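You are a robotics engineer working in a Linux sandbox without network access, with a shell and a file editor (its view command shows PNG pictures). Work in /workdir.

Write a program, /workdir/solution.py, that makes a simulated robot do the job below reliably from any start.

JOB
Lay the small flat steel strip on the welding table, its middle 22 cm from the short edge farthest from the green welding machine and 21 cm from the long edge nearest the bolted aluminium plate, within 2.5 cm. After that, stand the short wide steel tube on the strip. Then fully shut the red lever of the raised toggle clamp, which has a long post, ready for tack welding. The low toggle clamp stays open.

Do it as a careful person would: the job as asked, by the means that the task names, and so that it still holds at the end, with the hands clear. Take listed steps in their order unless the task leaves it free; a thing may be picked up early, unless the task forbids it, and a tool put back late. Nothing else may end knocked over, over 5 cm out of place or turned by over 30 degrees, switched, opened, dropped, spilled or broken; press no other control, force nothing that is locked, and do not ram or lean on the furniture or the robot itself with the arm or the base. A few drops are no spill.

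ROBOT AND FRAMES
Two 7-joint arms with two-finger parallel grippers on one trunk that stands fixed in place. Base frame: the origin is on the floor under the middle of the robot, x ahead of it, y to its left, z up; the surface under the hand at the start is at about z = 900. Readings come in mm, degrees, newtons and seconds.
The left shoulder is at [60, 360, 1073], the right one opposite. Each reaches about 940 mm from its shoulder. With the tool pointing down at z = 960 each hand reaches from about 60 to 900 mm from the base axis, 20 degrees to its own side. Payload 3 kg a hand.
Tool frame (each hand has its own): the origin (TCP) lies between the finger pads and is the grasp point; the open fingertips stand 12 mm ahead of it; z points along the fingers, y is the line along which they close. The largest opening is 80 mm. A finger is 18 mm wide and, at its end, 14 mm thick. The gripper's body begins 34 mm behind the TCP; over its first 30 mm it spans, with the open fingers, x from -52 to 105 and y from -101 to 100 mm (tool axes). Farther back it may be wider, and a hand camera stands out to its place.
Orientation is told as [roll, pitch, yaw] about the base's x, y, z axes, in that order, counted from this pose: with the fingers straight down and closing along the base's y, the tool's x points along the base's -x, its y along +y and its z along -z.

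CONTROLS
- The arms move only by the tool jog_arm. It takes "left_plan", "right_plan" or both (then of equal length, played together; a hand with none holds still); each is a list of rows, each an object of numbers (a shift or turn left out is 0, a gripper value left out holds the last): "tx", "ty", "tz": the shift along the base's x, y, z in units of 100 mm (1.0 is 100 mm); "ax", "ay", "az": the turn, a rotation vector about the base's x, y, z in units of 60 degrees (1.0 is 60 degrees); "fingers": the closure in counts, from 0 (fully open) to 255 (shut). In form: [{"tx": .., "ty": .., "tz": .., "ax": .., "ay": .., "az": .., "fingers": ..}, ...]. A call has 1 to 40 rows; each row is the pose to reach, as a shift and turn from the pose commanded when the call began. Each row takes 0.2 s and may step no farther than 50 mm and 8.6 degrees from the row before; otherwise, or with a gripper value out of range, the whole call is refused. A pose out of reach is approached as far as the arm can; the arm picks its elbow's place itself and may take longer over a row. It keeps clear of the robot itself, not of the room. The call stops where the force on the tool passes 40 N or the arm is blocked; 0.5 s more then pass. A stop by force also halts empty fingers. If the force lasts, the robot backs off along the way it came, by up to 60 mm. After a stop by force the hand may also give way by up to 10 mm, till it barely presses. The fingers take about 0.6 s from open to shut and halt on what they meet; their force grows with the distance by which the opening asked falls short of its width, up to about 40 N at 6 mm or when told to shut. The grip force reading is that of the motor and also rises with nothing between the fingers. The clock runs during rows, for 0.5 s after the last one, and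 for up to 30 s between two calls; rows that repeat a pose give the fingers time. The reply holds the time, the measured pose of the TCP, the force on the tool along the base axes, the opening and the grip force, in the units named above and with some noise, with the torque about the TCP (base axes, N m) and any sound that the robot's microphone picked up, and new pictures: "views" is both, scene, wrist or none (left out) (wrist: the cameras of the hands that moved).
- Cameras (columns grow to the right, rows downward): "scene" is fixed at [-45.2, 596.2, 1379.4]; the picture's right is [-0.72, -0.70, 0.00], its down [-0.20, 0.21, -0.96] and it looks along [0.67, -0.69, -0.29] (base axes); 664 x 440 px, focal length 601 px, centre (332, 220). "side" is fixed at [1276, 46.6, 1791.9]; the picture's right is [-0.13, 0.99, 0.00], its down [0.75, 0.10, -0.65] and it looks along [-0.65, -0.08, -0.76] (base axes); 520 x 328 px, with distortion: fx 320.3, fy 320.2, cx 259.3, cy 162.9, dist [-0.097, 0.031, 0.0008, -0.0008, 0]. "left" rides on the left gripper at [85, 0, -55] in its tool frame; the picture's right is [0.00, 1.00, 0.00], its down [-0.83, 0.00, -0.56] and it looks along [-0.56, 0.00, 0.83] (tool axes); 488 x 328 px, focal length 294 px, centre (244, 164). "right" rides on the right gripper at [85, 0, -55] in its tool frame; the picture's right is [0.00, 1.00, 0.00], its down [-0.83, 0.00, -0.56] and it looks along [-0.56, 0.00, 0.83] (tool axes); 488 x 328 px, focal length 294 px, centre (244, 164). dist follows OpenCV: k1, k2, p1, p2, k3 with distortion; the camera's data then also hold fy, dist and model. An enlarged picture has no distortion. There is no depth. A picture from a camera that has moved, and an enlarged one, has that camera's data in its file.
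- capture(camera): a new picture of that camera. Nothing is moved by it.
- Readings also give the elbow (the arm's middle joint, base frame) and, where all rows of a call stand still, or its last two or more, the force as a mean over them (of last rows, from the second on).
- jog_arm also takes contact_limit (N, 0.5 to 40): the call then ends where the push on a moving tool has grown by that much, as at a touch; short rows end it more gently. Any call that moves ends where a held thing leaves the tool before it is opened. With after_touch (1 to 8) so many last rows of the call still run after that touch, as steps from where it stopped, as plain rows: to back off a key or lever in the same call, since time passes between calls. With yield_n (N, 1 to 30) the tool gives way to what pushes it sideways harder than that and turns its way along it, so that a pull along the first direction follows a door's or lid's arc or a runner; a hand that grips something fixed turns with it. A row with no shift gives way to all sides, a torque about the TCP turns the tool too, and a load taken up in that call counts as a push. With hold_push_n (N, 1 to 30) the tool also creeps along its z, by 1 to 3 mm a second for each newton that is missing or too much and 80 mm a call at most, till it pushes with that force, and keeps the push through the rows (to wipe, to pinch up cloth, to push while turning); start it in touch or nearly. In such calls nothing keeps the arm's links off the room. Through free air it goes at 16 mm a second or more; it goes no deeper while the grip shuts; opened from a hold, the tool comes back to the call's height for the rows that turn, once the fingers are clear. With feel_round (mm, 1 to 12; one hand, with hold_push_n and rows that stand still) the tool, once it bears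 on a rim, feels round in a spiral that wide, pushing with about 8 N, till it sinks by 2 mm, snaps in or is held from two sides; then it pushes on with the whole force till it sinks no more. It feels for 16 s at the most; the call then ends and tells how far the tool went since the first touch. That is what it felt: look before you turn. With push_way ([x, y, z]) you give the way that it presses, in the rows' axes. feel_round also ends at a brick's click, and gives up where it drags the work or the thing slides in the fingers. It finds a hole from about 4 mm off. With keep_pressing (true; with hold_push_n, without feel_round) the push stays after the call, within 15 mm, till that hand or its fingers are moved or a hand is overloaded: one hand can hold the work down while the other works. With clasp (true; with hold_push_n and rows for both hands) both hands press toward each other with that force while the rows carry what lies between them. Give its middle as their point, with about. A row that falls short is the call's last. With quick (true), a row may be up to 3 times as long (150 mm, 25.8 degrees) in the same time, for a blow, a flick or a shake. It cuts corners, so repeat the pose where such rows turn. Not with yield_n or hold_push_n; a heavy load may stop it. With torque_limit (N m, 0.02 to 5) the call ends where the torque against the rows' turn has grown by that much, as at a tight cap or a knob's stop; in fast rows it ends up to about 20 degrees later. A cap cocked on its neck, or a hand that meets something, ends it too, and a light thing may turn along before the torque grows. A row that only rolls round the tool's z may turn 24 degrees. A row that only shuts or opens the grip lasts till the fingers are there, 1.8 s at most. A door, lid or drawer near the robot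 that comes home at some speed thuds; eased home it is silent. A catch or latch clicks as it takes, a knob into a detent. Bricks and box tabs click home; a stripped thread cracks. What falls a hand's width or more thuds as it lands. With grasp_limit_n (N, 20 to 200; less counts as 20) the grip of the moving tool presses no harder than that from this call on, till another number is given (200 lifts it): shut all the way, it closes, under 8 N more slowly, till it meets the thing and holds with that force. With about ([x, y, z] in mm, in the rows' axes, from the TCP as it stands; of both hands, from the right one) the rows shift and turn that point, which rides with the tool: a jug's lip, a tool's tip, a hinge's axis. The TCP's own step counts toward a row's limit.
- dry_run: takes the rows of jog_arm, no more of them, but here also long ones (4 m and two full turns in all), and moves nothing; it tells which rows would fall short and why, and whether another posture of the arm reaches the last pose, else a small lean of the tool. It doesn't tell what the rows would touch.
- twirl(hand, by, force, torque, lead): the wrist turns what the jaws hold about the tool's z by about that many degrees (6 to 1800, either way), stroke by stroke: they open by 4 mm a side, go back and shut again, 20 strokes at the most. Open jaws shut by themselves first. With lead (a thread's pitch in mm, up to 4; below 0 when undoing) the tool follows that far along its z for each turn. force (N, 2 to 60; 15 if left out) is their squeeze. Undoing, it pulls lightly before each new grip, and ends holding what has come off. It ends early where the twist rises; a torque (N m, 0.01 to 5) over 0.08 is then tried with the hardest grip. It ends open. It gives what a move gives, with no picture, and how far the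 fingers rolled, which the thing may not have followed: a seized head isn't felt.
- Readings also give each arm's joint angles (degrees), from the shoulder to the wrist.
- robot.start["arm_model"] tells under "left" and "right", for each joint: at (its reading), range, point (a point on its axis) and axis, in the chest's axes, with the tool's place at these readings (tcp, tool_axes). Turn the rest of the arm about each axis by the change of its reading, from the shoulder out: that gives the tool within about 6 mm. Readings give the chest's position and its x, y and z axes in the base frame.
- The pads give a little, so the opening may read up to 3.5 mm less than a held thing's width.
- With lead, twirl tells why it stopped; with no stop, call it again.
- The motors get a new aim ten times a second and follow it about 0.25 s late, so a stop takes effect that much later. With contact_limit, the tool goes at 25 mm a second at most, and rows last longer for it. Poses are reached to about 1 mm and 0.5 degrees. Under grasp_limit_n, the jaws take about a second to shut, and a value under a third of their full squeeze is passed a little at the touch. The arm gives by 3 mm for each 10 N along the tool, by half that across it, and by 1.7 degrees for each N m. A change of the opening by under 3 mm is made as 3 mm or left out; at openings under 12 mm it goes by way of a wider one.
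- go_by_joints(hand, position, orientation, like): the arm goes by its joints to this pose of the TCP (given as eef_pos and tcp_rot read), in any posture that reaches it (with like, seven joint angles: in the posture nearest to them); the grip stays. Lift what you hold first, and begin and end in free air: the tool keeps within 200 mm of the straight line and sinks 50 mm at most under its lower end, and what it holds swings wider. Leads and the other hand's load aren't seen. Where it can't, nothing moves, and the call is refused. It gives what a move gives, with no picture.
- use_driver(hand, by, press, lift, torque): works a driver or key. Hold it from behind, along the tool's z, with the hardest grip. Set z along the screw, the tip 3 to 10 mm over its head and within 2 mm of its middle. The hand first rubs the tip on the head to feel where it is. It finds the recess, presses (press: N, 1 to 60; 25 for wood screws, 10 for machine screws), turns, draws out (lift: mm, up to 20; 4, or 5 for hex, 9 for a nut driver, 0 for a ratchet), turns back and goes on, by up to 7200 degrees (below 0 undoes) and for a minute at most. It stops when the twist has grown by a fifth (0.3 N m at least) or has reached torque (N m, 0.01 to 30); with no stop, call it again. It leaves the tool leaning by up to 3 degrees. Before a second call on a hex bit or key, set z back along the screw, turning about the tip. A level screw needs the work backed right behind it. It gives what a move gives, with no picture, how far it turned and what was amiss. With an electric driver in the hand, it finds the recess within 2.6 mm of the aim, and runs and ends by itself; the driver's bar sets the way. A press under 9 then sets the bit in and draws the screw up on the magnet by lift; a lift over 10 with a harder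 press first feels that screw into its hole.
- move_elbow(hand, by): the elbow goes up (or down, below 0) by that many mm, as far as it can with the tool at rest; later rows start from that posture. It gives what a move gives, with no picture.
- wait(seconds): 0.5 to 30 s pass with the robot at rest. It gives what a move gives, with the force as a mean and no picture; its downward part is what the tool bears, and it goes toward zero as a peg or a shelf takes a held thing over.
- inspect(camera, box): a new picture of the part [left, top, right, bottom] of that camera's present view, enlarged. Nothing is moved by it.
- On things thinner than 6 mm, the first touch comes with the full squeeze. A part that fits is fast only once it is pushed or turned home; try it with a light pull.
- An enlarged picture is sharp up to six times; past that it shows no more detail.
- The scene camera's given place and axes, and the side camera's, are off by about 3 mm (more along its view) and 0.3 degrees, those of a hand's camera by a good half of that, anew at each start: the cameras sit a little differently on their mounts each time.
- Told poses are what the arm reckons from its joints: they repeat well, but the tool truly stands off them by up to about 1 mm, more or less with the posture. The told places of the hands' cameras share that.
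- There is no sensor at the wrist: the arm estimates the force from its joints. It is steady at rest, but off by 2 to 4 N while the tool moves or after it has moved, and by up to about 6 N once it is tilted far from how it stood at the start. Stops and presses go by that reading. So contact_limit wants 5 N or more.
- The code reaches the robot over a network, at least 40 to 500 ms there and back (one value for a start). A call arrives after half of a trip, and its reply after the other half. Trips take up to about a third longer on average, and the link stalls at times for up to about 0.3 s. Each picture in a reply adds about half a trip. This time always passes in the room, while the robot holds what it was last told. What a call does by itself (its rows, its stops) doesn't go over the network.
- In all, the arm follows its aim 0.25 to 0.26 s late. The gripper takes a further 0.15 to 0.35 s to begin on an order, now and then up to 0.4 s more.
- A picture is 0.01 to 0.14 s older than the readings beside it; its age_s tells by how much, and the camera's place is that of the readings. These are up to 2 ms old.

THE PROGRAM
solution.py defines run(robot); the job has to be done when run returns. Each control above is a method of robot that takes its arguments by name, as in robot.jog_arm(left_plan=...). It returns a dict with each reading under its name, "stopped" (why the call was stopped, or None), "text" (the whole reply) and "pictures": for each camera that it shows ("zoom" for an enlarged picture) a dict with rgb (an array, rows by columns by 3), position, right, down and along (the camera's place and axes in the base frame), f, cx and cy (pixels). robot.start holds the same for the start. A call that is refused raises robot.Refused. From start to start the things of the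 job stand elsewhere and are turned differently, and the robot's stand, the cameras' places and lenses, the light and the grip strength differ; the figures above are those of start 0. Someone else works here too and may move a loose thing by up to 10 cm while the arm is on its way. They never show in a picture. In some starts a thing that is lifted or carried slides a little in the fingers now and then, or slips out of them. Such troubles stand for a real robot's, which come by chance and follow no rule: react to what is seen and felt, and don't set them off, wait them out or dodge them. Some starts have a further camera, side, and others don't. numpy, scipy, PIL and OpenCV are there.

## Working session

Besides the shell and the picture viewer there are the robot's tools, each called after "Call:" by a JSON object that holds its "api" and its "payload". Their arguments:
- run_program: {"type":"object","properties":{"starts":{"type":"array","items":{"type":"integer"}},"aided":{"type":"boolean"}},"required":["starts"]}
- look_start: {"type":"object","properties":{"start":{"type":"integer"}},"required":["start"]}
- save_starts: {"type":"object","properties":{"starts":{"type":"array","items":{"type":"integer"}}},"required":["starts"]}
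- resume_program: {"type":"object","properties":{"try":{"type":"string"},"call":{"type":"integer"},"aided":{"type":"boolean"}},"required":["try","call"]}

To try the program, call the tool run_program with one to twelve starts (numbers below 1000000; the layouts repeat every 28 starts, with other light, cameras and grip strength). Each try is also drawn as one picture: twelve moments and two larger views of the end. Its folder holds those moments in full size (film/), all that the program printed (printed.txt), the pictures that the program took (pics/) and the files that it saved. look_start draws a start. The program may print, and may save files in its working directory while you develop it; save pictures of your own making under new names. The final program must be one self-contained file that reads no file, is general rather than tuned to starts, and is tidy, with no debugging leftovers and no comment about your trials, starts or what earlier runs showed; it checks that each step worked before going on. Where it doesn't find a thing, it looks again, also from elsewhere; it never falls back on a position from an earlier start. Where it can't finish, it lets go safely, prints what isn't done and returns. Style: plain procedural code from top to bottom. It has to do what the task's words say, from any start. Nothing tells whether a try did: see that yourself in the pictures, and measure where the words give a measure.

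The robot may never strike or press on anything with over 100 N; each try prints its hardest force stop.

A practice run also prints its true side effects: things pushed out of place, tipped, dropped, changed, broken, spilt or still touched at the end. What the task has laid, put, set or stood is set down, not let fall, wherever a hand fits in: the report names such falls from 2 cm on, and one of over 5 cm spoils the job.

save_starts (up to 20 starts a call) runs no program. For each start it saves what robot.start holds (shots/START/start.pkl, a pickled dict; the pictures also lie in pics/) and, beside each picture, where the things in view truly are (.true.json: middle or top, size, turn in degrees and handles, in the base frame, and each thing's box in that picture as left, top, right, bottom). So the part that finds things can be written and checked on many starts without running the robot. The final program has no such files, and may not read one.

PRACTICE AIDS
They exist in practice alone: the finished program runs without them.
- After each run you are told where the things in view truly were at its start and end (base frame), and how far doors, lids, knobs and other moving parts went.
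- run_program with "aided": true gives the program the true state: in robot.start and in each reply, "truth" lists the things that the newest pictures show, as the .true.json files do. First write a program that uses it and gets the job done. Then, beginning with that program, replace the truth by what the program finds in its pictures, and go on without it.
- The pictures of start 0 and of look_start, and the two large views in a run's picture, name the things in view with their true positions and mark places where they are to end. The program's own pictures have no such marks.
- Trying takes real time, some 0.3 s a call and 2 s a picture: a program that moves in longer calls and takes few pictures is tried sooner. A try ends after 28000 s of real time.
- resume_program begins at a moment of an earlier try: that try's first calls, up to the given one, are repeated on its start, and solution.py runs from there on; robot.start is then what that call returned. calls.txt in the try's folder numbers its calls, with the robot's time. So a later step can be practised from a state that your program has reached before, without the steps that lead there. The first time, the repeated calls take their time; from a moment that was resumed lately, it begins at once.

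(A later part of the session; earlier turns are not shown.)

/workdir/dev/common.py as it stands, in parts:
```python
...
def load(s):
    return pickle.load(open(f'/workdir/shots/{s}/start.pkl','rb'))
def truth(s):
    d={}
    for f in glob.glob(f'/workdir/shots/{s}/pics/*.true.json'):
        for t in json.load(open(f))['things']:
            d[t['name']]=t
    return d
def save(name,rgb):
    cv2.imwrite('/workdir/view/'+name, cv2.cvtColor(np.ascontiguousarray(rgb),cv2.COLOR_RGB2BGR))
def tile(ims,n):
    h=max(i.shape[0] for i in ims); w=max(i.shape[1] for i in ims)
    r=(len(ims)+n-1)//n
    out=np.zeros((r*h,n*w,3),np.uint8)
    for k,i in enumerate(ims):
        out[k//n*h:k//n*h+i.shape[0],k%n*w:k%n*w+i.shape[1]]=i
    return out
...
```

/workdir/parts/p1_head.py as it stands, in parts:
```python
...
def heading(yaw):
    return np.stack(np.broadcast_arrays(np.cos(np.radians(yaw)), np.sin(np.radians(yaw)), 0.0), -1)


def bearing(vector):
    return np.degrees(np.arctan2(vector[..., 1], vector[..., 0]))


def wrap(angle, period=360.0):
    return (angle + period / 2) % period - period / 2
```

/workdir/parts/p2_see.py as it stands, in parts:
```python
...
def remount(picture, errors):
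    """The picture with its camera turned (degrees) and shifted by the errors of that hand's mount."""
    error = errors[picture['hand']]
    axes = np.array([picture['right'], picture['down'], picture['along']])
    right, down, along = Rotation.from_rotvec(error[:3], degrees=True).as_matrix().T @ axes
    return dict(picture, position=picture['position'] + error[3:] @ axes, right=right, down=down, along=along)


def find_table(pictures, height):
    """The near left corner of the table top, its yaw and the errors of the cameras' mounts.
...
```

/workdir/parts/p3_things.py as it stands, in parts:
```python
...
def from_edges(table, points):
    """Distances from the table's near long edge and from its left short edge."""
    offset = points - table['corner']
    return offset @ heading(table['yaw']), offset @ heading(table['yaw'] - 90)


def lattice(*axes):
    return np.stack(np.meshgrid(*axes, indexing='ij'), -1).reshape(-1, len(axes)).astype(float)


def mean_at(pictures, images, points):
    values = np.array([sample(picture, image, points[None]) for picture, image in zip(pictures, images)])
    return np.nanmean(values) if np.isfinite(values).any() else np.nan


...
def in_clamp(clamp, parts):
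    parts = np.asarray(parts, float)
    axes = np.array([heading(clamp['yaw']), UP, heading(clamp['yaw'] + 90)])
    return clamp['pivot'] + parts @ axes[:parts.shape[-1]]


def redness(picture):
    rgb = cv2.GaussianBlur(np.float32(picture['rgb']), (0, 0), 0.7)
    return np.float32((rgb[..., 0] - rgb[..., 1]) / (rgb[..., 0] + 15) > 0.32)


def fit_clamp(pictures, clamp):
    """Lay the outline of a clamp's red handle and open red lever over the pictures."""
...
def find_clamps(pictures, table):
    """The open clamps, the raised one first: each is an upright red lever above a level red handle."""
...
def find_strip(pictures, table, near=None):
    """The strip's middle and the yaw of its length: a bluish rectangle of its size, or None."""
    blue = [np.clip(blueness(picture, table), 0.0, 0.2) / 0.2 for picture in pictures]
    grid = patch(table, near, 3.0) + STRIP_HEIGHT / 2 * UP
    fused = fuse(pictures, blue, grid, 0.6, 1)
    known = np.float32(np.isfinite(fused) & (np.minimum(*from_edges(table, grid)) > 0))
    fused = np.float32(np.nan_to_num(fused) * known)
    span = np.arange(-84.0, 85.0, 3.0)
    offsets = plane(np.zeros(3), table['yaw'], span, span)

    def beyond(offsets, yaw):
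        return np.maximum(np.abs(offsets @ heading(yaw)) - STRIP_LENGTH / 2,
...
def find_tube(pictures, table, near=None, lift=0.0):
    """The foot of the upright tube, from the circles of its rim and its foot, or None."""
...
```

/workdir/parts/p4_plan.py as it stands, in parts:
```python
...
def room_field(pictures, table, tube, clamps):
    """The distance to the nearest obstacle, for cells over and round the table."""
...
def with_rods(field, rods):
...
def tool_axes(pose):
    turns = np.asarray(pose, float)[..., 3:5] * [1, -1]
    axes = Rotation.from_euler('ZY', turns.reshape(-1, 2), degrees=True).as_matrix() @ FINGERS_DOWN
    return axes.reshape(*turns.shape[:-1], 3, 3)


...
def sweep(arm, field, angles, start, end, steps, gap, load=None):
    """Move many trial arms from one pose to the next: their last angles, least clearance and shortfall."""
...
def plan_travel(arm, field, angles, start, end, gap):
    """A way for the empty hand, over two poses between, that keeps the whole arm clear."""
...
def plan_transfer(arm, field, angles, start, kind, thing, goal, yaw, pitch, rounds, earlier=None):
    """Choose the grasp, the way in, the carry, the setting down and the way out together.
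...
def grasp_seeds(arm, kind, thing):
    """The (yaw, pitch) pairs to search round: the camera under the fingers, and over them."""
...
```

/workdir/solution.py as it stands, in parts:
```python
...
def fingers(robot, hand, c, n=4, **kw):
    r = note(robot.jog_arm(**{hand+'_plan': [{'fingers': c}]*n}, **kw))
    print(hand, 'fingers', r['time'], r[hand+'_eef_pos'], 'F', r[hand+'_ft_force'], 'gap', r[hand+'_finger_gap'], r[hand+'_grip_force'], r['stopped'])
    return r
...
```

```bash
cd /workdir/dev && cat > ../parts/p5_act.py <<'E'

# ---------------------------------------------------------------- moving and looking

# Viewpoints: (hand, from the long edge, from the short edge, height over the table, yaw, pitch).
VIEWS = [('left', -45, 160, 340, 27, 5), ('left', 65, -100, 350, -63, -5), ('left', -15, -120, 400, -50, -15),
         ('left', 305, -50, 330, -55, 0),
         ('right', 15, 390, 350, 0, -15), ('right', 200, 720, 340, 75, 0), ('right', 185, 500, 320, 90, -5),
         ('right', 345, 520, 300, 55, 0), ('right', 465, 450, 300, 185, -42), ('right', 425, 220, 310, 200, -45),
         ('right', 225, 310, 330, 195, -35)]
# Where the hands look for the table, and where they wait: (x, y, height over the table, yaw, pitch).
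FIRST_VIEWS = [(400, 150, 430, 0, -20), (420, 290, 410, -50, -12), (350, 50, 430, 20, -30), (520, 150, 430, 0, -30)]
REST = {'left': (380, 440, 400, 0, 0), 'right': (380, -440, 400, 0, 0)}
NOMINAL_TABLE_HEIGHT = 900.0


def read_arm(start, hand):
    """The arm's model, carried from the chest's axes into the base frame."""
    chest, axes = np.array(start['chest position'], float), np.array(start['chest axes'], float)
    model = {key: np.array(start['arm_model'][hand][key], float)
             for key in ('at', 'range', 'point', 'axis', 'tcp', 'tool_axes')}
    return dict(model, hand=hand, point=chest + model['point'] @ axes, axis=model['axis'] @ axes,
                tcp=chest + model['tcp'] @ axes, tool_axes=model['tool_axes'] @ axes)


def joints(job, hand):
    return np.array(job['reply'][hand + '_joint angles'], float)


def opening(job, hand):
    return job['reply'][hand + '_finger_gap']


def measured_axes(job, hand):
    return Rotation.from_euler('xyz', job['reply'][hand + '_tcp_rot'], degrees=True).as_matrix() @ FINGERS_DOWN


def pose_of(job, hand):
    axes = measured_axes(job, hand)
    yaw = job['yaw'][hand] + wrap(bearing(axes[:, 1]) - 90 - job['yaw'][hand])
    return np.array([*job['reply'][hand + '_eef_pos'], yaw, np.degrees(np.arctan2(axes[:, 2] @ heading(yaw), -axes[2, 2]))])


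def move(job, hand, ways, step=40.0, touch=None, smooth=False):
    """Go through these poses on straight lines. True if nothing stopped the hand."""
    path = [pose_of(job, hand)]
    for way in ways:
        change = way - path[-1]
        count = int(max(np.linalg.norm(change[:3]) / step, np.linalg.norm(change[3:]) / min(7.5, step / 3))) + 1
        path += list(np.linspace(path[-1], way, count + 1)[1:]) + ([] if smooth else [np.array(way, float)])
    for first in range(1, len(path), 40):
        poses = np.array(path[first:first + 40])
        here = pose_of(job, hand)
        turns = Rotation.from_matrix(tool_axes(poses) @ measured_axes(job, hand).T).as_rotvec(degrees=True)
        rows = [dict(zip(('tx', 'ty', 'tz', 'ax', 'ay', 'az'), row))
                for row in np.c_[(poses[:, :3] - here[:3]) / 100, turns / 60].tolist()]
        job['reply'] = job['robot'].jog_arm(**{hand + '_plan': rows}, **({'contact_limit': touch} if touch else {}))
        nearest = np.linalg.norm(poses[:, :3] - job['reply'][hand + '_eef_pos'], axis=1)[::-1].argmin()
        job['yaw'][hand] = poses[::-1][nearest, 3]
        if job['reply']['stopped']:
            return False
    return True


def set_opening(job, hand, gap):
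    """Drive the fingers to this opening, or shut them at 0, and tell the opening reached."""
    rows = [{'fingers': round(255 * (1 - gap / 80))}] * 3
    job['reply'] = job['robot'].jog_arm(**{hand + '_plan': rows})
    return opening(job, hand)


def snap(job, hand):
    picture = dict(job['robot'].capture(camera=hand)['pictures'][hand], hand=hand, gap=opening(job, hand))
    for key in ('position', 'right', 'down', 'along'):
        picture[key] = np.array(picture[key], float)
    return remount(picture, job['errors'])


def obstacles(job, leave_out=None):
    """The distance field with the strip and the tube where they were last seen."""
    rods = []
    if job['tube'] and leave_out != 'tube':
        rods.append((job['tube']['at'] + 10 * UP, job['tube']['at'] + 16 * UP, TUBE_RADIUS + 2))
    return with_rods(job['field'], rods)


def follow(job, hand, ways, clears):
    """Go along planned legs: briskly where there is room, by feel where there is little."""
    for way, clear in zip(ways, clears):
        if not move(job, hand, [way], step=np.clip(clear, 15, 40), touch=10 if clear < 12 else None):
            return False
    return True


def travel(job, hand, pose):
    """Take the empty hand to a pose. Before the room is known, all poses lie high over the table."""
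    pose = np.array(pose, float)
    if np.abs(pose - pose_of(job, hand)).max() < 2:
        return True
    if job['field'] is None:
        return move(job, hand, [pose])
    field, here = obstacles(job), pose_of(job, hand)
    arm, angles, gap = job['arms'][hand], joints(job, hand), opening(job, hand)
    _, clear, short = sweep(arm, field, angles[None], here[None], pose[None], 40, gap)
    if clear[0] > 45 and short[0] < 1:
        return move(job, hand, [pose])
    plan = plan_travel(arm, field, angles, here, pose, gap)
    return plan['clears'].min() > -8 and plan['short'] < 10 and follow(job, hand, plan['ways'], plan['clears'])


def rest(job, hand):
    return travel(job, hand, REST[hand] + np.array([0, 0, job['height'], 0, 0]))


def take_turn(job, hand):
    """Send the other hand out of the way."""
    if not rest(job, 'left' if hand == 'right' else 'right'):
        raise RuntimeError('a hand could not get out of the way')


def view_pose(job, view):
    """A viewpoint as a pose, drawn in toward the shoulder until the arm reaches it with ease."""
    hand, along, across, height, yaw, pitch = view
    table, arm = job['table'], job['arms'][hand]
    place = table['corner'] + along * heading(table['yaw']) + across * heading(table['yaw'] - 90) + height * UP
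    outward = heading(bearing(place - arm['point'][0]))
    poses = np.array([[*(place - back * outward), table['yaw'] + yaw, pitch] for back in range(-20, 300, 10)])
    angles = np.tile(joints(job, hand), (len(poses), 1))
    short = sweep(arm, None, angles, pose_of(job, hand), poses, 25, 0)[2]
    return poses[min(np.argmax(short < 1) + 2, len(poses) - 1)]


def view_from(job, view):
    take_turn(job, view[0])
    travel(job, view[0], view_pose(job, view))
    return snap(job, view[0])


def spot(job, kind, pictures, near):
    if kind == 'strip':
        return find_strip(pictures, job['table'], near)
    found = [find_tube(pictures, job['table'], near, lift) for lift in (0.0, STRIP_HEIGHT)]
    found = [tube for tube in found if tube and (tube['at'][2] > job['table']['z'] + 1) == on_strip(job, tube['at'], 5)]
    return max(found, key=lambda tube: tube['score'], default=None)


def on_strip(job, place, margin):
    """Whether a place lies over the strip, widened by this margin."""
    if not job['strip']:
        return False
    offset, yaw = place - job['strip']['at'], job['strip']['yaw']
    return bool(abs(offset @ heading(yaw)) < STRIP_LENGTH / 2 + margin
                and abs(offset @ heading(yaw + 90)) < STRIP_WIDTH / 2 + margin)


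def look_for(job, kind):
    """Find the strip or the tube anew, from one viewpoint after another, the best placed first."""
    near = job[kind]['at'] if job[kind] else None

    def off_centre(view):
        hand, along, across, height, yaw, pitch = view
        looks_at = np.array([along, across]) + (heading(yaw) * [1, -1, 0])[:2] * (
            (height + 70) * np.tan(np.radians(34 + pitch)) - 90)
        return 1000 * (hand == 'left') + (0 if near is None else np.linalg.norm(looks_at - from_edges(job['table'], near)))

    pictures = []
    for view in sorted(VIEWS, key=off_centre):
        pictures.append(view_from(job, view))
        found = spot(job, kind, pictures, near if len(pictures) < 4 else None) if len(pictures) > 1 else None
        if found:
            job[kind] = found
            return
    raise RuntimeError(f'the {kind} was not found')


def survey(job):
    """Find the table, the clamps, the strip, the tube and what else is in the way."""
    take_turn(job, 'left')
    pictures = []
    for view in FIRST_VIEWS:
        travel(job, 'left', view + np.array([0, 0, job['height'], 0, 0]))
        pictures.append(snap(job, 'left'))
        job['table'] = find_table(pictures, job['height'])
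        if job['table']:
            break
    else:
        raise RuntimeError("the table's corner was not found")
    pictures += [view_from(job, view) for view in VIEWS]
    table = job['table'] = find_table(pictures, job['table']['z']) or job['table']
    job['errors'] = table['errors']
    pictures = [remount(picture, job['errors']) for picture in pictures]
    job['clamps'] = find_clamps(pictures, table)
    for shift in (40, -40):
        if len(job['clamps']) < 2:
            pictures += [view_from(job, (hand, along + shift, across - shift, *others))
                         for hand, along, across, *others in VIEWS if hand == 'left']
            job['clamps'] = find_clamps(pictures, table)
    if len(job['clamps']) < 2:
        raise RuntimeError('the two clamps were not found')
    for kind in ('strip', 'tube'):
        job[kind] = spot(job, kind, pictures, None)
        if not job[kind]:
            look_for(job, kind)
    job['field'] = room_field(pictures, table, job['tube'], job['clamps'])

E
cat > ../parts/p6_job.py <<'E'

# ---------------------------------------------------------------- the steps of the job

def strip_goal(job):
    table = job['table']
    return table['corner'] + GOAL_FROM_LONG_EDGE * heading(table['yaw']) + GOAL_FROM_SHORT_EDGE * heading(table['yaw'] - 90)


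def in_place(job, kind):
    if kind == 'strip':
        return np.hypot(*(job['strip']['at'] - strip_goal(job))[:2]) < 14
    return on_strip(job, job['tube']['at'], -14) and np.hypot(*(job['tube']['at'] - job['strip']['at'])[:2]) < 16


def choose_transfer(job, kind, field):
    """The best way to the goal or, where that is tight, to a free spot from which to grasp again."""
    thing = job[kind]
    target = strip_goal(job) if kind == 'strip' else job['strip']['at'] + STRIP_HEIGHT * UP
    direct = {'at': target, 'slack': 5, 'per_mm': 0.5, 'rest': False}
    staged = {'at': strip_goal(job) + 150 * heading(job['table']['yaw'] - 55), 'slack': 150, 'per_mm': 0.02, 'rest': True}
    options = [('right', direct, 0), ('right', staged, 12), ('left', staged, 20)]
    best = None
    for hand, goal, extra in options:
        if best is not None and best['cost'] < extra + 12:
            break
        arm = job['arms'][hand]
        for yaw, pitch in grasp_seeds(arm, kind, thing):
            plan = plan_transfer(arm, field, joints(job, hand), pose_of(job, hand), kind, thing, goal, yaw, pitch, 14)
            plan['cost'] += extra
            best = plan if best is None or plan['cost'] < best['cost'] else best
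    return best


def grasp(job, kind, plan):
    """Go in round the thing and shut the fingers. True if they hold something of its width."""
    hand, (above, pose) = plan['hand'], plan['ways'][:2]
    tight = plan['clears'][0] < 15
    close = pose + (above - pose) * min(1.0, (20 if kind == 'strip' else 36) / max(above[2] - pose[2], 1))
    arrived = move(job, hand, [close], step=15, touch=10 if tight else None)
    if arrived and kind == 'strip':
        move(job, hand, [pose + [0, 0, 3, 0, 0], pose - [0, 0, 7, 0, 0]], step=4, touch=6, smooth=True)
        touched = pose_of(job, hand)
        arrived = touched[2] < pose[2] + 4
        if arrived:
            move(job, hand, [touched + [0, 0, 1.8, 0, 0]])
    elif arrived:
        arrived = move(job, hand, [pose], step=5, touch=8) or np.linalg.norm((pose_of(job, hand) - pose)[:3]) < 4
    if not arrived:
        return False
    width = STRIP_WIDTH if kind == 'strip' else 2 * TUBE_RADIUS
    return abs(set_opening(job, hand, 0) - (width - 2)) < 5


def carry(job, plan):
    """Carry what is held along the plan, low over the table, and lower it until it touches."""
    hand, held = plan['hand'], opening(job, plan['hand'])
    lower = np.array([0, 0, pose_of(job, hand)[2] - plan['ways'][1][2], 0, 0])
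    lower[2] = np.clip(lower[2], -4, 4)
    for way, clear in zip(plan['ways'][2:6], plan['clears'][1:5]):
        going = move(job, hand, [way + lower], step=np.clip(clear, 12, 20), touch=10 if clear < 10 else None)
        if not going or opening(job, hand) < held - 6:
            return False
    move(job, hand, [plan['ways'][6] + lower - [0, 0, 8, 0, 0]], step=3, touch=6, smooth=True)
    return opening(job, hand) > held - 6


def put_down_here(job, kind, plan):
    """After a stop on the way: lower what is still held where it is, and note where that was."""
    hand = plan['hand']
    here = pose_of(job, hand)
    if opening(job, hand) > 10:
        move(job, hand, [np.r_[here[:2], plan['ways'][1][2] - 6, here[3:]]], step=4, touch=6, smooth=True)
    job[kind] = dict(job[kind], at=np.r_[here[:2], job['table']['z']])


def transfer(job, kind):
    """One try at picking the thing up and setting it down. True if its place is known afterwards."""
    field = obstacles(job, leave_out=kind)
    plan = choose_transfer(job, kind, field)
    hand = plan['hand']
    if plan['clears'].min() < -12 or plan['short'] > 6:
        raise RuntimeError(f'there is no clear way to the {kind}')
    take_turn(job, hand)
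    if not travel(job, hand, plan['ways'][0]):
        return False
    set_opening(job, hand, plan['gap'])
    seen = spot(job, kind, [snap(job, hand)], job[kind]['at'])
    if not seen:
        return False
    turned = wrap(seen['yaw'] - job[kind]['yaw'], 180.0)
    moved = np.linalg.norm(seen['at'] - job[kind]['at']) > 8 or abs(turned) > 6
    job[kind] = seen
    if moved:
        return False
    plan = plan_transfer(job['arms'][hand], field, joints(job, hand), pose_of(job, hand), kind, seen, plan['goal'],
                         plan['values'][0] + turned, plan['values'][1], 5, plan['values'])
    move(job, hand, [plan['ways'][0]], step=15)
    if not grasp(job, kind, plan):
        set_opening(job, hand, plan['gap'])
        move(job, hand, [plan['ways'][0]], step=15)
        return False
    if carry(job, plan):
        offset = (job[kind]['at'] - plan['ways'][1][:3]) @ tool_axes(plan['ways'][1])
        job[kind] = dict(job[kind], at=plan['ways'][6][:3] + tool_axes(plan['ways'][6]) @ offset)
        way_out = plan['ways'][7]
    else:
        put_down_here(job, kind, plan)
        way_out = pose_of(job, hand) + [0, 0, 40, 0, 0]
    set_opening(job, hand, plan['gap'])
    move(job, hand, [way_out], step=12, touch=10 if plan['clears'][6] < 12 else None)
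    set_opening(job, hand, 80)
    seen = spot(job, kind, [snap(job, hand)], job[kind]['at'])
    if seen and np.linalg.norm(seen['at'] - job[kind]['at']) < 15:
        job[kind] = seen
        return True
    return False


def bring(job, kind):
    for _ in range(10):
        if in_place(job, kind):
            return
        if not transfer(job, kind):
            look_for(job, kind)
    if not in_place(job, kind):
        raise RuntimeError(f'the {kind} could not be put in its place')


# The fingertips' way (backward, up) in the clamp's frame: down before the lever, then round with it.
LEVER_WAY = [(-28, 245), (-28, 155), (5, 155), (20, 153), (35, 150), (50, 143), (65, 133), (78, 121), (88, 108),
             (95, 95), (99, 85), (101, 77), (102, 71), (102, 54)]
LEVER_SHUT_HEIGHT = 63.0


def push_lever(job):
    """Push the raised clamp's lever over with shut fingers. True if it came down to its stop."""
    clamp = job['clamps'][0]
    ways = np.c_[in_clamp(clamp, LEVER_WAY), np.tile([wrap(clamp['yaw'] - 180), 0], (len(LEVER_WAY), 1))]
    take_turn(job, 'left')
    if not travel(job, 'left', ways[0]):
        return False
    set_opening(job, 'left', 0)
    down = move(job, 'left', ways[1:2], step=15) and move(job, 'left', ways[2:-1], step=5, touch=20, smooth=True)
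    if down:
        move(job, 'left', ways[-1:], step=2, touch=9, smooth=True)
    end = pose_of(job, 'left')
    move(job, 'left', [np.r_[end[:2], ways[0][2], end[3:]]], step=20)
    set_opening(job, 'left', 80)
    return down and end[2] - clamp['pivot'][2] < LEVER_SHUT_HEIGHT + 4


def lever_stands(pictures, clamp):
    lever = in_clamp(clamp, lattice((clamp['lever'] + 2,), np.linspace(115, 170, 8), (-3, 3)))
    return mean_at(pictures, [redness(picture) for picture in pictures], lever) > 0.4


def shut_clamp(job):
    for _ in range(3):
        at_stop = push_lever(job)
        pictures = [view_from(job, view) for view in VIEWS[1::-1]]
        if lever_stands(pictures, job['clamps'][0]):
            job['clamps'][0] = fit_clamp(pictures, job['clamps'][0])
        elif at_stop:
            return
    raise RuntimeError("the raised clamp's lever did not come down to its stop")


def run(robot):
    job = {'robot': robot, 'reply': robot.start, 'height': NOMINAL_TABLE_HEIGHT,
           'arms': {hand: read_arm(robot.start, hand) for hand in REST}, 'yaw': dict.fromkeys(REST, 0.0),
           'errors': dict.fromkeys(REST, np.zeros(6)), 'field': None, 'strip': None, 'tube': None}
    to_do = ['lay the strip', 'stand the tube on it', 'shut the raised clamp']
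    try:
        survey(job)
        bring(job, 'strip')
        to_do.pop(0)
        bring(job, 'tube')
        to_do.pop(0)
        shut_clamp(job)
        to_do.pop(0)
    except (RuntimeError, robot.Refused) as trouble:
        print(f'Stopped, because {trouble}. Not done: {", ".join(to_do)}.')
    for hand in REST:
        rest(job, hand)
E
cat > hook.py <<'E'


# ======== development logging
import pickle as _pk, time as _tm, warnings as _w
_w.simplefilter('ignore')
np.set_printoptions(linewidth=200, suppress=True, precision=1)
_J = {}
def _t():
    return '[%.0f]' % _J['job']['reply']['time'] if 'job' in _J else ''
def _wrap(name, tell):
    f = globals()[name]
    def g(*a, **k):
        if a and isinstance(a[0], dict) and 'robot' in a[0]: _J['job'] = a[0]
        r = f(*a, **k)
        s = tell(r, *a, **k)
        if s: print(_t(), name, s)
        return r
    globals()[name] = g
def _mv(r, job, hand, ways, step=40., touch=None, smooth=False):
    e = pose_of(job, hand) - ways[-1]
    if not r or np.abs(e).max() > 2.5:
        return f"{hand} to {np.array(ways[-1])} err {e} F {job['reply'][hand+'_ft_force']} gap {opening(job,hand)} touch {touch} {(job['reply']['stopped'] or '')[:60]}"
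_wrap('move', _mv)
_wrap('spot', lambda r, job, kind, pics, near: f"{kind} n={len(pics)} " + (f"{r['at']} yaw {r['yaw']:.1f} score {r['score']:.2f}" if r else 'None'))
_pl = lambda p: f"{p['hand']} rest={p['goal']['rest']} cost {p['cost']:.0f} clr {p['clears'].round()} short {p['short']:.1f} {p['values'][:11].round()}"
_wrap('choose_transfer', lambda r, *a: _pl(r))
_wrap('plan_travel', lambda r, *a: f"clr {r['clears'].round()} short {r['short']:.1f}" if r['clears'].min() < 20 or r['short'] > 1 else '')
_wrap('grasp', lambda r, job, kind, plan: f"{r} gap {opening(job, plan['hand'])} at {pose_of(job, plan['hand'])} clr {plan['clears'].round()}")
_wrap('carry', lambda r, job, plan: f"{r} gap {opening(job, plan['hand'])} at {pose_of(job, plan['hand'])}")
_wrap('push_lever', lambda r, job: str(r))
_wrap('lever_stands', lambda r, *a: str(r))
_wrap('survey', lambda r, job: f"corner {job['table']['corner']} goal {strip_goal(job)} clamps {[(c['pivot'], round(float(c['yaw']),1), round(float(c['lever']),1), round(float(c['misfit']),2)) for c in job['clamps']]}".replace('array', ''))
_PICS = []
_wrap('snap', lambda r, job, hand: _PICS.append(dict(r, pose=pose_of(job, hand), q=joints(job, hand), time=job['reply']['time'])))
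_run = run
def run(robot):
    t0 = _tm.process_time()
    try:
        _run(robot)
    finally:
        job = _J['job']
        _pk.dump(dict(pics=_PICS, job={k: v for k, v in job.items() if k not in ('robot', 'field', 'reply')}), open('log.pkl', 'wb'))
        print('cpu %.0f' % (_tm.process_time() - t0), _t())
E
cat > build.sh <<'E'
#!/bin/sh
cd /workdir
if [ "$1" = final ]; then cat parts/p*.py > solution.py; else cat parts/p*.py dev/hook.py > solution.py; fi
python -m py_compile solution.py && wc -l solution.py
E
chmod +x build.sh; ./build.sh; python -c "
from common import *
print([k for k in load(0)])"
```

```text
1080 solution.py
['stopped', 'text', 'time', 'left_eef_pos', 'left_tcp_rot', 'left_ft_force', 'left_moment', 'left_finger_gap', 'left_grip_force', 'left_joint angles', 'left_elbow', 'right_eef_pos', 'right_tcp_rot', 'right_ft_force', 'right_moment', 'right_finger_gap', 'right_grip_force', 'right_joint angles', 'right_elbow', 'chest position', 'chest axes', 'pictures', 'arm_model']
```

Call:
{"api": "run_program", "payload": {"starts": [0]}}

```text
start 0: the program ran to its end; ended at 183 s after 77 calls; force stops 0; side effects: none; picture: runs/010_start0/film.png
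truly, at the start (base frame, mm): steel coupon middle [604.0, -51.0, 903.0], turned -180.0 degrees; welding table rear corner top [650.0, -60.0, 900.0], turned 90.0 degrees; tube offcut middle [960.0, -194.0, 915.0], turned -149.0 degrees; raised bench clamp lever middle [556.0, 156.0, 1080.0], turned to 0.7 degrees (shut 118.0, open 0.0); raised bench clamp pad middle [628.0, 16.0, 1074.0], turned to -0.0 degrees (shut -25.0, open 35.0); raised bench clamp arm middle [588.0, 94.0, 1049.0], turned to 0.5 degrees (shut 0.0, open 43.0); low bench clamp lever middle [661.0, 150.0, 1033.0], turned to 0.3 degrees (shut 104.0, open 0.0); black pointer cone middle [497.0, -153.0, 928.0], turned 90.0 degrees; low bench clamp pad middle [741.0, -1.0, 988.0], turned to -0.0 degrees (shut -25.0, open 35.0); raised bench clamp middle [538.0, 191.0, 935.0], turned 117.0 degrees; low bench clamp arm middle [698.0, 80.0, 986.0], turned to 0.1 degrees (shut 0.0, open 28.0)
truly, at the end (base frame, mm): steel coupon middle [636.0, -18.0, 903.0], turned 174.0 degrees; welding table rear corner top [650.0, -60.0, 900.0], turned 90.0 degrees; tube offcut middle [638.0, -10.0, 921.0], turned -99.0 degrees; raised bench clamp lever middle [536.0, 194.0, 1012.0], turned to 118.2 degrees (shut 118.0, open 0.0)
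truly, parts that move: raised bench clamp lever turns from 118 (shut) to 0 (open) degrees: 0.7 at the start, 0.7 to 118.2 on the way, 118.2 at the end; raised bench clamp pad turns from -25 (shut) to 35 (open) degrees: -0 at the start, -0 to -0 on the way, 0 at the end; raised bench clamp arm turns from 0 (shut) to 43 (open) degrees: 0.5 at the start, 0.5 to 42.4 on the way, 42.3 at the end; low bench clamp lever turns from 104 (shut) to 0 (open) degrees: 0.3 at the start, 0.3 to 0.3 on the way, 0.3 at the end; low bench clamp pad turns from -25 (shut) to 35 (open) degrees: -0 at the start, -0 to -0 on the way, -0 at the end; low bench clamp arm turns from 0 (shut) to 28 (open) degrees: 0.1 at the start, 0.1 to 0.1 on the way, 0.1 at the end; emergency stop button slides from 0 (shut) to 5 (open) mm: 0 at the start, 0 to 0 on the way, 0 at the end; torch trigger turns from 0 (shut) to 9 (open) degrees: -0 at the start, -0 to -0 on the way, -0 at the end
[43] spot strip n=12 [603.6 -51.  900.3] yaw 90.9 score 0.82
[43] spot tube n=12 [ 959.7 -193.9  900.3] yaw 0.0 score 0.83
[43] survey corner [435.4 218.7 900.3] goal [645.5  -1.1 900.3] clamps [(([562.5, 141. , 977.2]), 116.8, 20.5, 0.41), (([664.7, 141.8, 928.2]), 118.4, 12.2, 0.53)]
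[43] choose_transfer right rest=False cost 11 clr [32. 37. 42. 42. 26. 30. 33.] short 0.0 [ 91.  21.  21.   0.  72.  63.  52.  10. -13.   0.  -0.]
[66] spot strip n=1 [604.2 -48.7 900.3] yaw 90.7 score 0.89
[73] move right to [604.4 -70.7 908.7  90.7  21. ] err [ 0.2 -0.7  6.3 -0.1 -0. ] F [0.4, 1.2, 1.2] gap 71.9 touch 6 stopped in row 8 (right hand): the force on the tool changed
[76] grasp True gap 49.3 at [604.8 -71.4 916.8  90.6  21.4] clr [32. 37. 42. 42. 27. 30. 34.]
[81] move right to [641.3 -22.8 926.8  78.8  21. ] err [-0.1  1.2  0.7  0.2  0.1] F [-0.8, -1.2, 0.2] gap 20.6 touch None stopped in row 3 (right hand): the held thing left the tool;
[81] carry False gap 20.6 at [641.2 -21.6 927.5  79.   21.1]
[83] move right to [641.2 -21.6 909.7  79.   21.1] err [-0.3 -0.2 11.3  0.   0. ] F [-1.0, -0.8, 2.4] gap 0.0 touch 6 stopped in row 4 (right hand): the force on the tool changed
[88] spot strip n=1 [636.6 -11.5 900.3] yaw 83.5 score 0.89
[88] choose_transfer right rest=False cost 18 clr [16. 25. 32. 31. 31. 22. 31.] short 0.2 [11. 36.  3. 28. 61. 56. 56. 18. 40.  0.  0.]
[116] spot tube n=1 [ 958.7 -193.9  900.3] yaw 0.0 score 0.89
[125] grasp True gap 34.5 at [ 956.4 -193.8  928.2   10.9   36.2] clr [15. 25. 34. 33. 31. 21. 32.]
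[136] move right to [635.8 -13.  926.2  59.3  36.3] err [ 0.2  0.9 10.9 -0.1  0.1] F [0.4, -0.8, -0.8] gap 34.5 touch 6 stopped in row 5 (right hand): the force on the tool changed
[136] carry True gap 34.5 at [636.  -12.1 937.1  59.2  36.4]
[141] spot tube n=1 [637.5  -9.7 906.3] yaw 0.0 score 0.91
[168] move left to [ 516.5  232.  1031.2  -63.2    0. ] err [ 0.2 -0.2  5.5 -0.1 -0.2] F [-1.9, 0.2, 0.1] gap 0.0 touch 9 stopped in row 9 (left hand): the force on the tool changed 
[173] push_lever True
[179] lever_stands False
cpu 42 [183]
```

View /workdir/runs/010_start0/film.png

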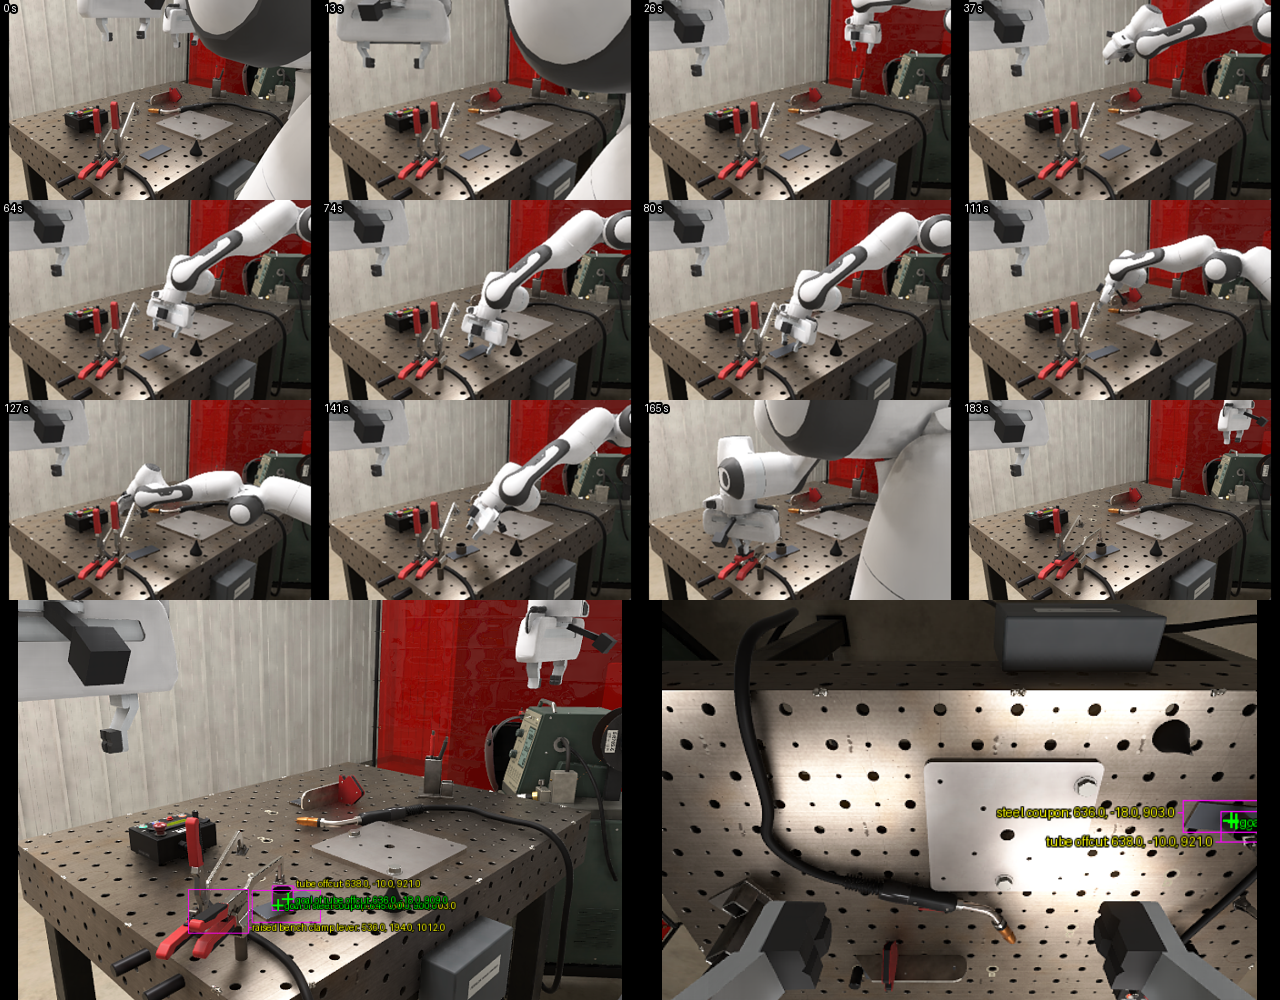

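```bash
cd /workdir/dev && cat > v3.py <<'E'
from common import *
import sys
D=pickle.load(open(f'/workdir/runs/{sys.argv[1]}/log.pkl','rb'))
a,b=int(sys.argv[2]),int(sys.argv[3]) if len(sys.argv)>3 else None
ims=[]
for k,p in list(enumerate(D['pics']))[a:b]:
    im=p['rgb'].copy(); cv2.putText(im,'%d t%.0f'%(k,p['time']),(5,20),0,.7,(0,255,0),2); ims.append(im)
save('a.png',tile(ims,min(3,len(ims))))
E
python v3.py 010_start0 12
```

```text
(no output)
```

View /workdir/view/a.png

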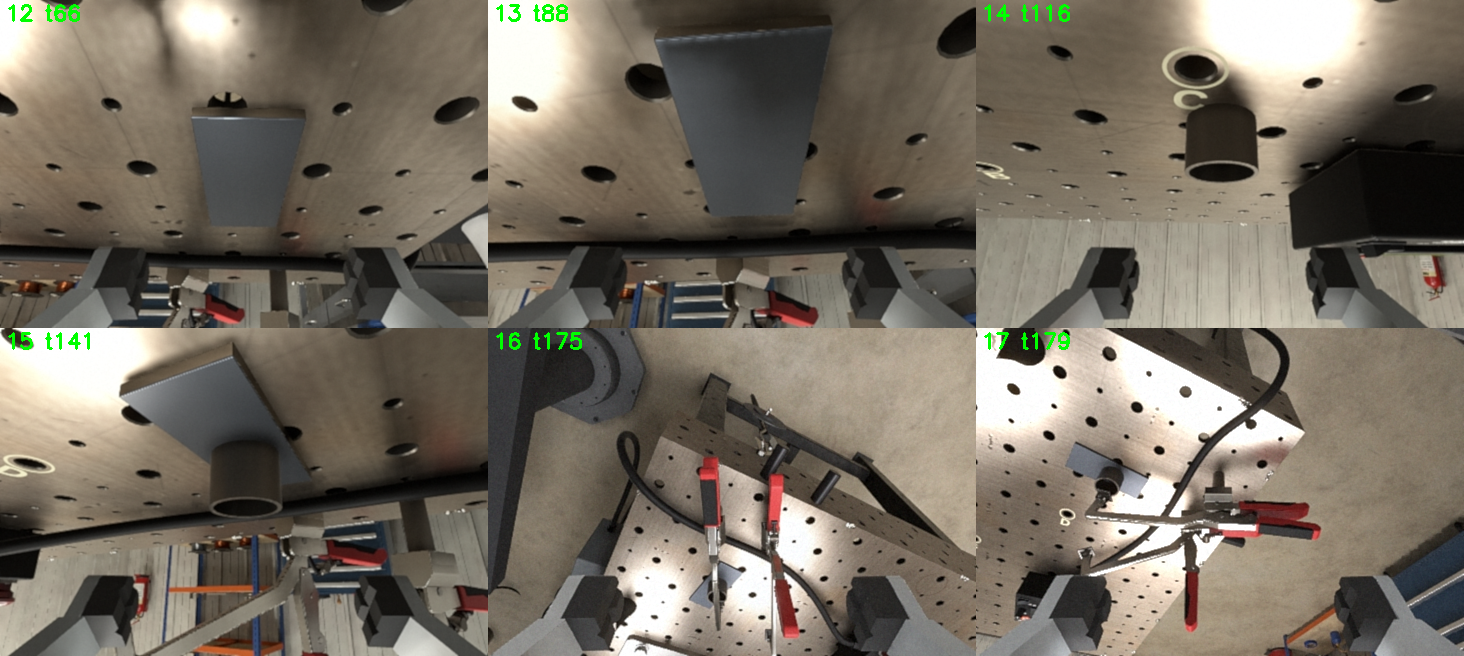

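```bash
cd /workdir/dev && sed -i 's|grid = patch(table, near, 3.0) + STRIP_HEIGHT / 2 \* UP|grid = patch(table, near, 3.0) + STRIP_HEIGHT * UP|' ../parts/p3_things.py && cat > e6.py <<'E'

def tr(r, n):
    for t in r.get('truth', []):
        if t['name'] == n: return t
def run(robot):
    job = {'robot': robot, 'reply': robot.start, 'yaw': dict.fromkeys(REST, 0.0)}
    np.set_printoptions(suppress=True, precision=1)
    h='right'
    def st():
        t=tr(robot.capture(camera='scene'),'steel coupon'); return np.array(t['centre']), t['yaw'], t['tilt']
    c,_,_=st()
    move(job,h,[np.array([c[0],c[1]-80,1100,90,20])])
    for pitch,offs,up in ((21,21,1.8),(21,21,0.3),(21,0,0.5),(12,35,0.5),(12,20,.5),(5,35,0.5),(0,45,0.5),(0,25,1.5)):
        c,y,_=st(); y=90+wrap(y,180.)
        z=900+12*np.cos(np.radians(pitch))+9*np.sin(np.radians(pitch))
        p=np.r_[(c-offs*heading(y))[:2],z,y,pitch]
        move(job,h,[p+[0,0,25,0,0]],step=20); set_opening(job,h,72)
        move(job,h,[p+[0,0,4,0,0],p-[0,0,7,0,0]],step=4,touch=6,smooth=True); t=pose_of(job,h); F=job['reply']['right_ft_force']
        move(job,h,[t+[0,0,up,0,0]]); t2=pose_of(job,h)
        g=set_opening(job,h,0); gf=job['reply']['right_grip_force']
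        ok=move(job,h,[t2+[0,0,18,0,0]],step=10); a=st()
        ok=ok and move(job,h,[t2+[-15,-30,18,-15,0],t2+[15,-30,18,15,0],t2+[0,0,18,0,0]],step=15); b=st()
        print(pitch,offs,up,'touch %.1f (model %.1f) at %.1f'%(t[2],z,t2[2]),F,g,gf,ok,'lifted',a[0]-c,a[2],'moved',b[0]-c,b[2],opening(job,h))
        move(job,h,[t2-[0,0,8,0,0]],step=3,touch=6,smooth=True); set_opening(job,h,72); move(job,h,[t2+[0,0,25,0,0]])
E
cat ../parts/p*.py e6.py > ../solution.py; python - <<'E'
from common import *
for s in range(28):
    t=truth(s); off=np.array(t['welding table rear corner']['top'])-[650,-60,900]
    print(s,off[:2].astype(int),(np.array(t['steel coupon']['centre'])-off)[:2].astype(int),end=' | ')
E
```

```text
0 [0 0] [604 -51] | 1 [  0 -50] [558  15] | 2 [-50 -50] [593   7] | 3 [-50 -50] [ 688 -159] | 4 [   0 -100] [ 741 -167] | 5 [  0 -50] [552 -18] | 6 [0 0] [650 -48] | 7 [  0 -50] [587 -40] | 8 [0 0] [574  22] | 9 [0 0] [ 648 -111] | 10 [-100  -50] [ 509 -158] | 11 [   0 -100] [ 557 -109] | 12 [-50 -50] [ 571 -151] | 13 [0 0] [594 -38] | 14 [ -50 -100] [797 -27] | 15 [-150 -100] [559 -87] | 16 [  0 -50] [534 -33] | 17 [   0 -100] [702 -28] | 18 [-100 -150] [526  -1] | 19 [0 0] [ 680 -111] | 20 [  0 -50] [525 -22] | 21 [  50 -100] [759 -37] | 22 [  0 -50] [777 -48] | 23 [  0 -50] [ 717 -121] | 24 [-150 -100] [606 -93] | 25 [0 0] [699  16] | 26 [  0 -50] [788 -48] | 27 [-50 -50] [ 679 -133] | 
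```

Call:
{"api": "run_program", "payload": {"starts": [0], "aided": true}}

```text
start 0: the program ran to its end; ended at 166 s after 105 calls; force stops 0; side effects: none; picture: runs/011_start0/film.png
truly, at the start (base frame, mm): steel coupon middle [604.0, -51.0, 903.0], turned -180.0 degrees; welding table rear corner top [650.0, -60.0, 900.0], turned 90.0 degrees; tube offcut middle [960.0, -194.0, 915.0], turned -149.0 degrees; raised bench clamp lever middle [556.0, 156.0, 1080.0], turned to 0.7 degrees (shut 118.0, open 0.0); raised bench clamp pad middle [628.0, 16.0, 1074.0], turned to -0.0 degrees (shut -25.0, open 35.0); raised bench clamp arm middle [588.0, 94.0, 1049.0], turned to 0.5 degrees (shut 0.0, open 43.0); low bench clamp lever middle [661.0, 150.0, 1033.0], turned to 0.3 degrees (shut 104.0, open 0.0); black pointer cone middle [497.0, -153.0, 928.0], turned 90.0 degrees; low bench clamp pad middle [741.0, -1.0, 988.0], turned to -0.0 degrees (shut -25.0, open 35.0); raised bench clamp middle [538.0, 191.0, 935.0], turned 117.0 degrees; low bench clamp arm middle [698.0, 80.0, 986.0], turned to 0.1 degrees (shut 0.0, open 28.0)
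truly, at the end (base frame, mm): steel coupon middle [605.0, -68.0, 903.0], turned 172.0 degrees; welding table rear corner top [650.0, -60.0, 900.0], turned 90.0 degrees; tube offcut middle [960.0, -194.0, 915.0], turned -149.0 degrees; raised bench clamp lever middle [556.0, 156.0, 1080.0], turned to 0.7 degrees (shut 118.0, open 0.0); black pointer cone middle [497.0, -153.0, 928.0], turned 90.0 degrees; raised bench clamp pad middle [628.0, 16.0, 1074.0], turned to -0.0 degrees (shut -25.0, open 35.0); low bench clamp pad middle [741.0, -1.0, 988.0], turned to -0.0 degrees (shut -25.0, open 35.0); pendant lead middle [548.0, 65.0, 830.0]; low bench clamp arm middle [698.0, 80.0, 986.0], turned to 0.1 degrees (shut 0.0, open 28.0); raised bench clamp arm middle [588.0, 94.0, 1049.0], turned to 0.5 degrees (shut 0.0, open 43.0); low bench clamp lever middle [661.0, 150.0, 1033.0], turned to 0.3 degrees (shut 104.0, open 0.0); raised bench clamp middle [538.0, 191.0, 935.0], turned 117.0 degrees; low bench clamp middle [639.0, 190.0, 911.0], turned 118.0 degrees; long stop pin middle [613.0, 239.0, 873.0], turned -90.0 degrees; long stop pin middle [715.0, 239.0, 873.0], turned -90.0 degrees; pendant power switch middle [988.0, -86.0, 964.0], turned to 12.0 degrees (shut -12.0, open 12.0)
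truly, parts that move: raised bench clamp lever turns from 118 (shut) to 0 (open) degrees: 0.7 at the start, 0.7 to 0.7 on the way, 0.7 at the end; raised bench clamp pad turns from -25 (shut) to 35 (open) degrees: -0 at the start, -0 to -0 on the way, -0 at the end; raised bench clamp arm turns from 0 (shut) to 43 (open) degrees: 0.5 at the start, 0.5 to 0.5 on the way, 0.5 at the end; low bench clamp lever turns from 104 (shut) to 0 (open) degrees: 0.3 at the start, 0.3 to 0.3 on the way, 0.3 at the end; low bench clamp pad turns from -25 (shut) to 35 (open) degrees: -0 at the start, -0 to -0 on the way, -0 at the end; low bench clamp arm turns from 0 (shut) to 28 (open) degrees: 0.1 at the start, 0.1 to 0.1 on the way, 0.1 at the end; pendant power switch turns from -12 (shut) to 12 (open) degrees: 12 at the start, 12 to 12 on the way, 12 at the end; emergency stop button slides from 0 (shut) to 5 (open) mm: 0 at the start, 0 to 0 on the way, 0 at the end
21 21 1.8 touch 914.8 (model 914.4) at 916.0 [0.2, -0.6, 0.1] 49.3 39.8 True lifted [ 0. -1. 18.] 0 moved [ 0.  0. 18.] 0 49.3
21 21 0.3 touch 915.0 (model 914.4) at 915.1 [0.0, -0.2, 0.4] 49.6 40.4 True lifted [ 0.  0. 18.] 0 moved [ 1. -1. 18.] 0 49.6
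21 0 0.5 touch 915.0 (model 914.4) at 915.1 [-0.6, -0.2, 1.1] 49.6 40.2 True lifted [ 0. -1. 18.] 1 moved [ 0.  1. 18.] 1 49.6
12 35 0.5 touch 914.2 (model 913.6) at 914.2 [1.5, 0.6, -0.1] 49.6 40.3 False lifted [ 0.  0. 16.] 4 moved [ -4. -18.   0.] 0 39.7
12 20 0.5 touch 914.3 (model 913.6) at 914.3 [-1.7, 0.2, 0.5] 49.6 40.1 False lifted [0. 1. 0.] 0 moved [0. 1. 0.] 0 39.7
5 35 0.5 touch 913.1 (model 912.7) at 913.1 [0.5, -0.9, 1.9] 49.6 39.7 True lifted [ 0.  0. 18.] 0 moved [ 1.  0. 18.] 0 49.6
0 45 0.5 touch 912.5 (model 912.0) at 912.5 [-2.0, -1.5, 1.4] 49.6 39.9 True lifted [-1.  0. 19.] 0 moved [ 0.  0. 17.] 0 49.6
0 25 1.5 touch 912.5 (model 912.0) at 913.9 [-0.3, 1.8, 1.5] 49.6 39.6 True lifted [ 0.  0. 18.] 0 moved [ 0.  0. 18.] 1 49.6
```

```bash
cd /workdir/dev && sed -i 's/for pitch,offs,up in .*/for pitch,offs,up in ((12,35,0.8),(12,20,.8),(8,40,.8),(16,30,.8),(21,21,1.8),(12,35,.8),(24,10,.8),(12,20,.8)):/' e6.py && cat ../parts/p*.py e6.py > ../solution.py
```

```text
(no output)
```

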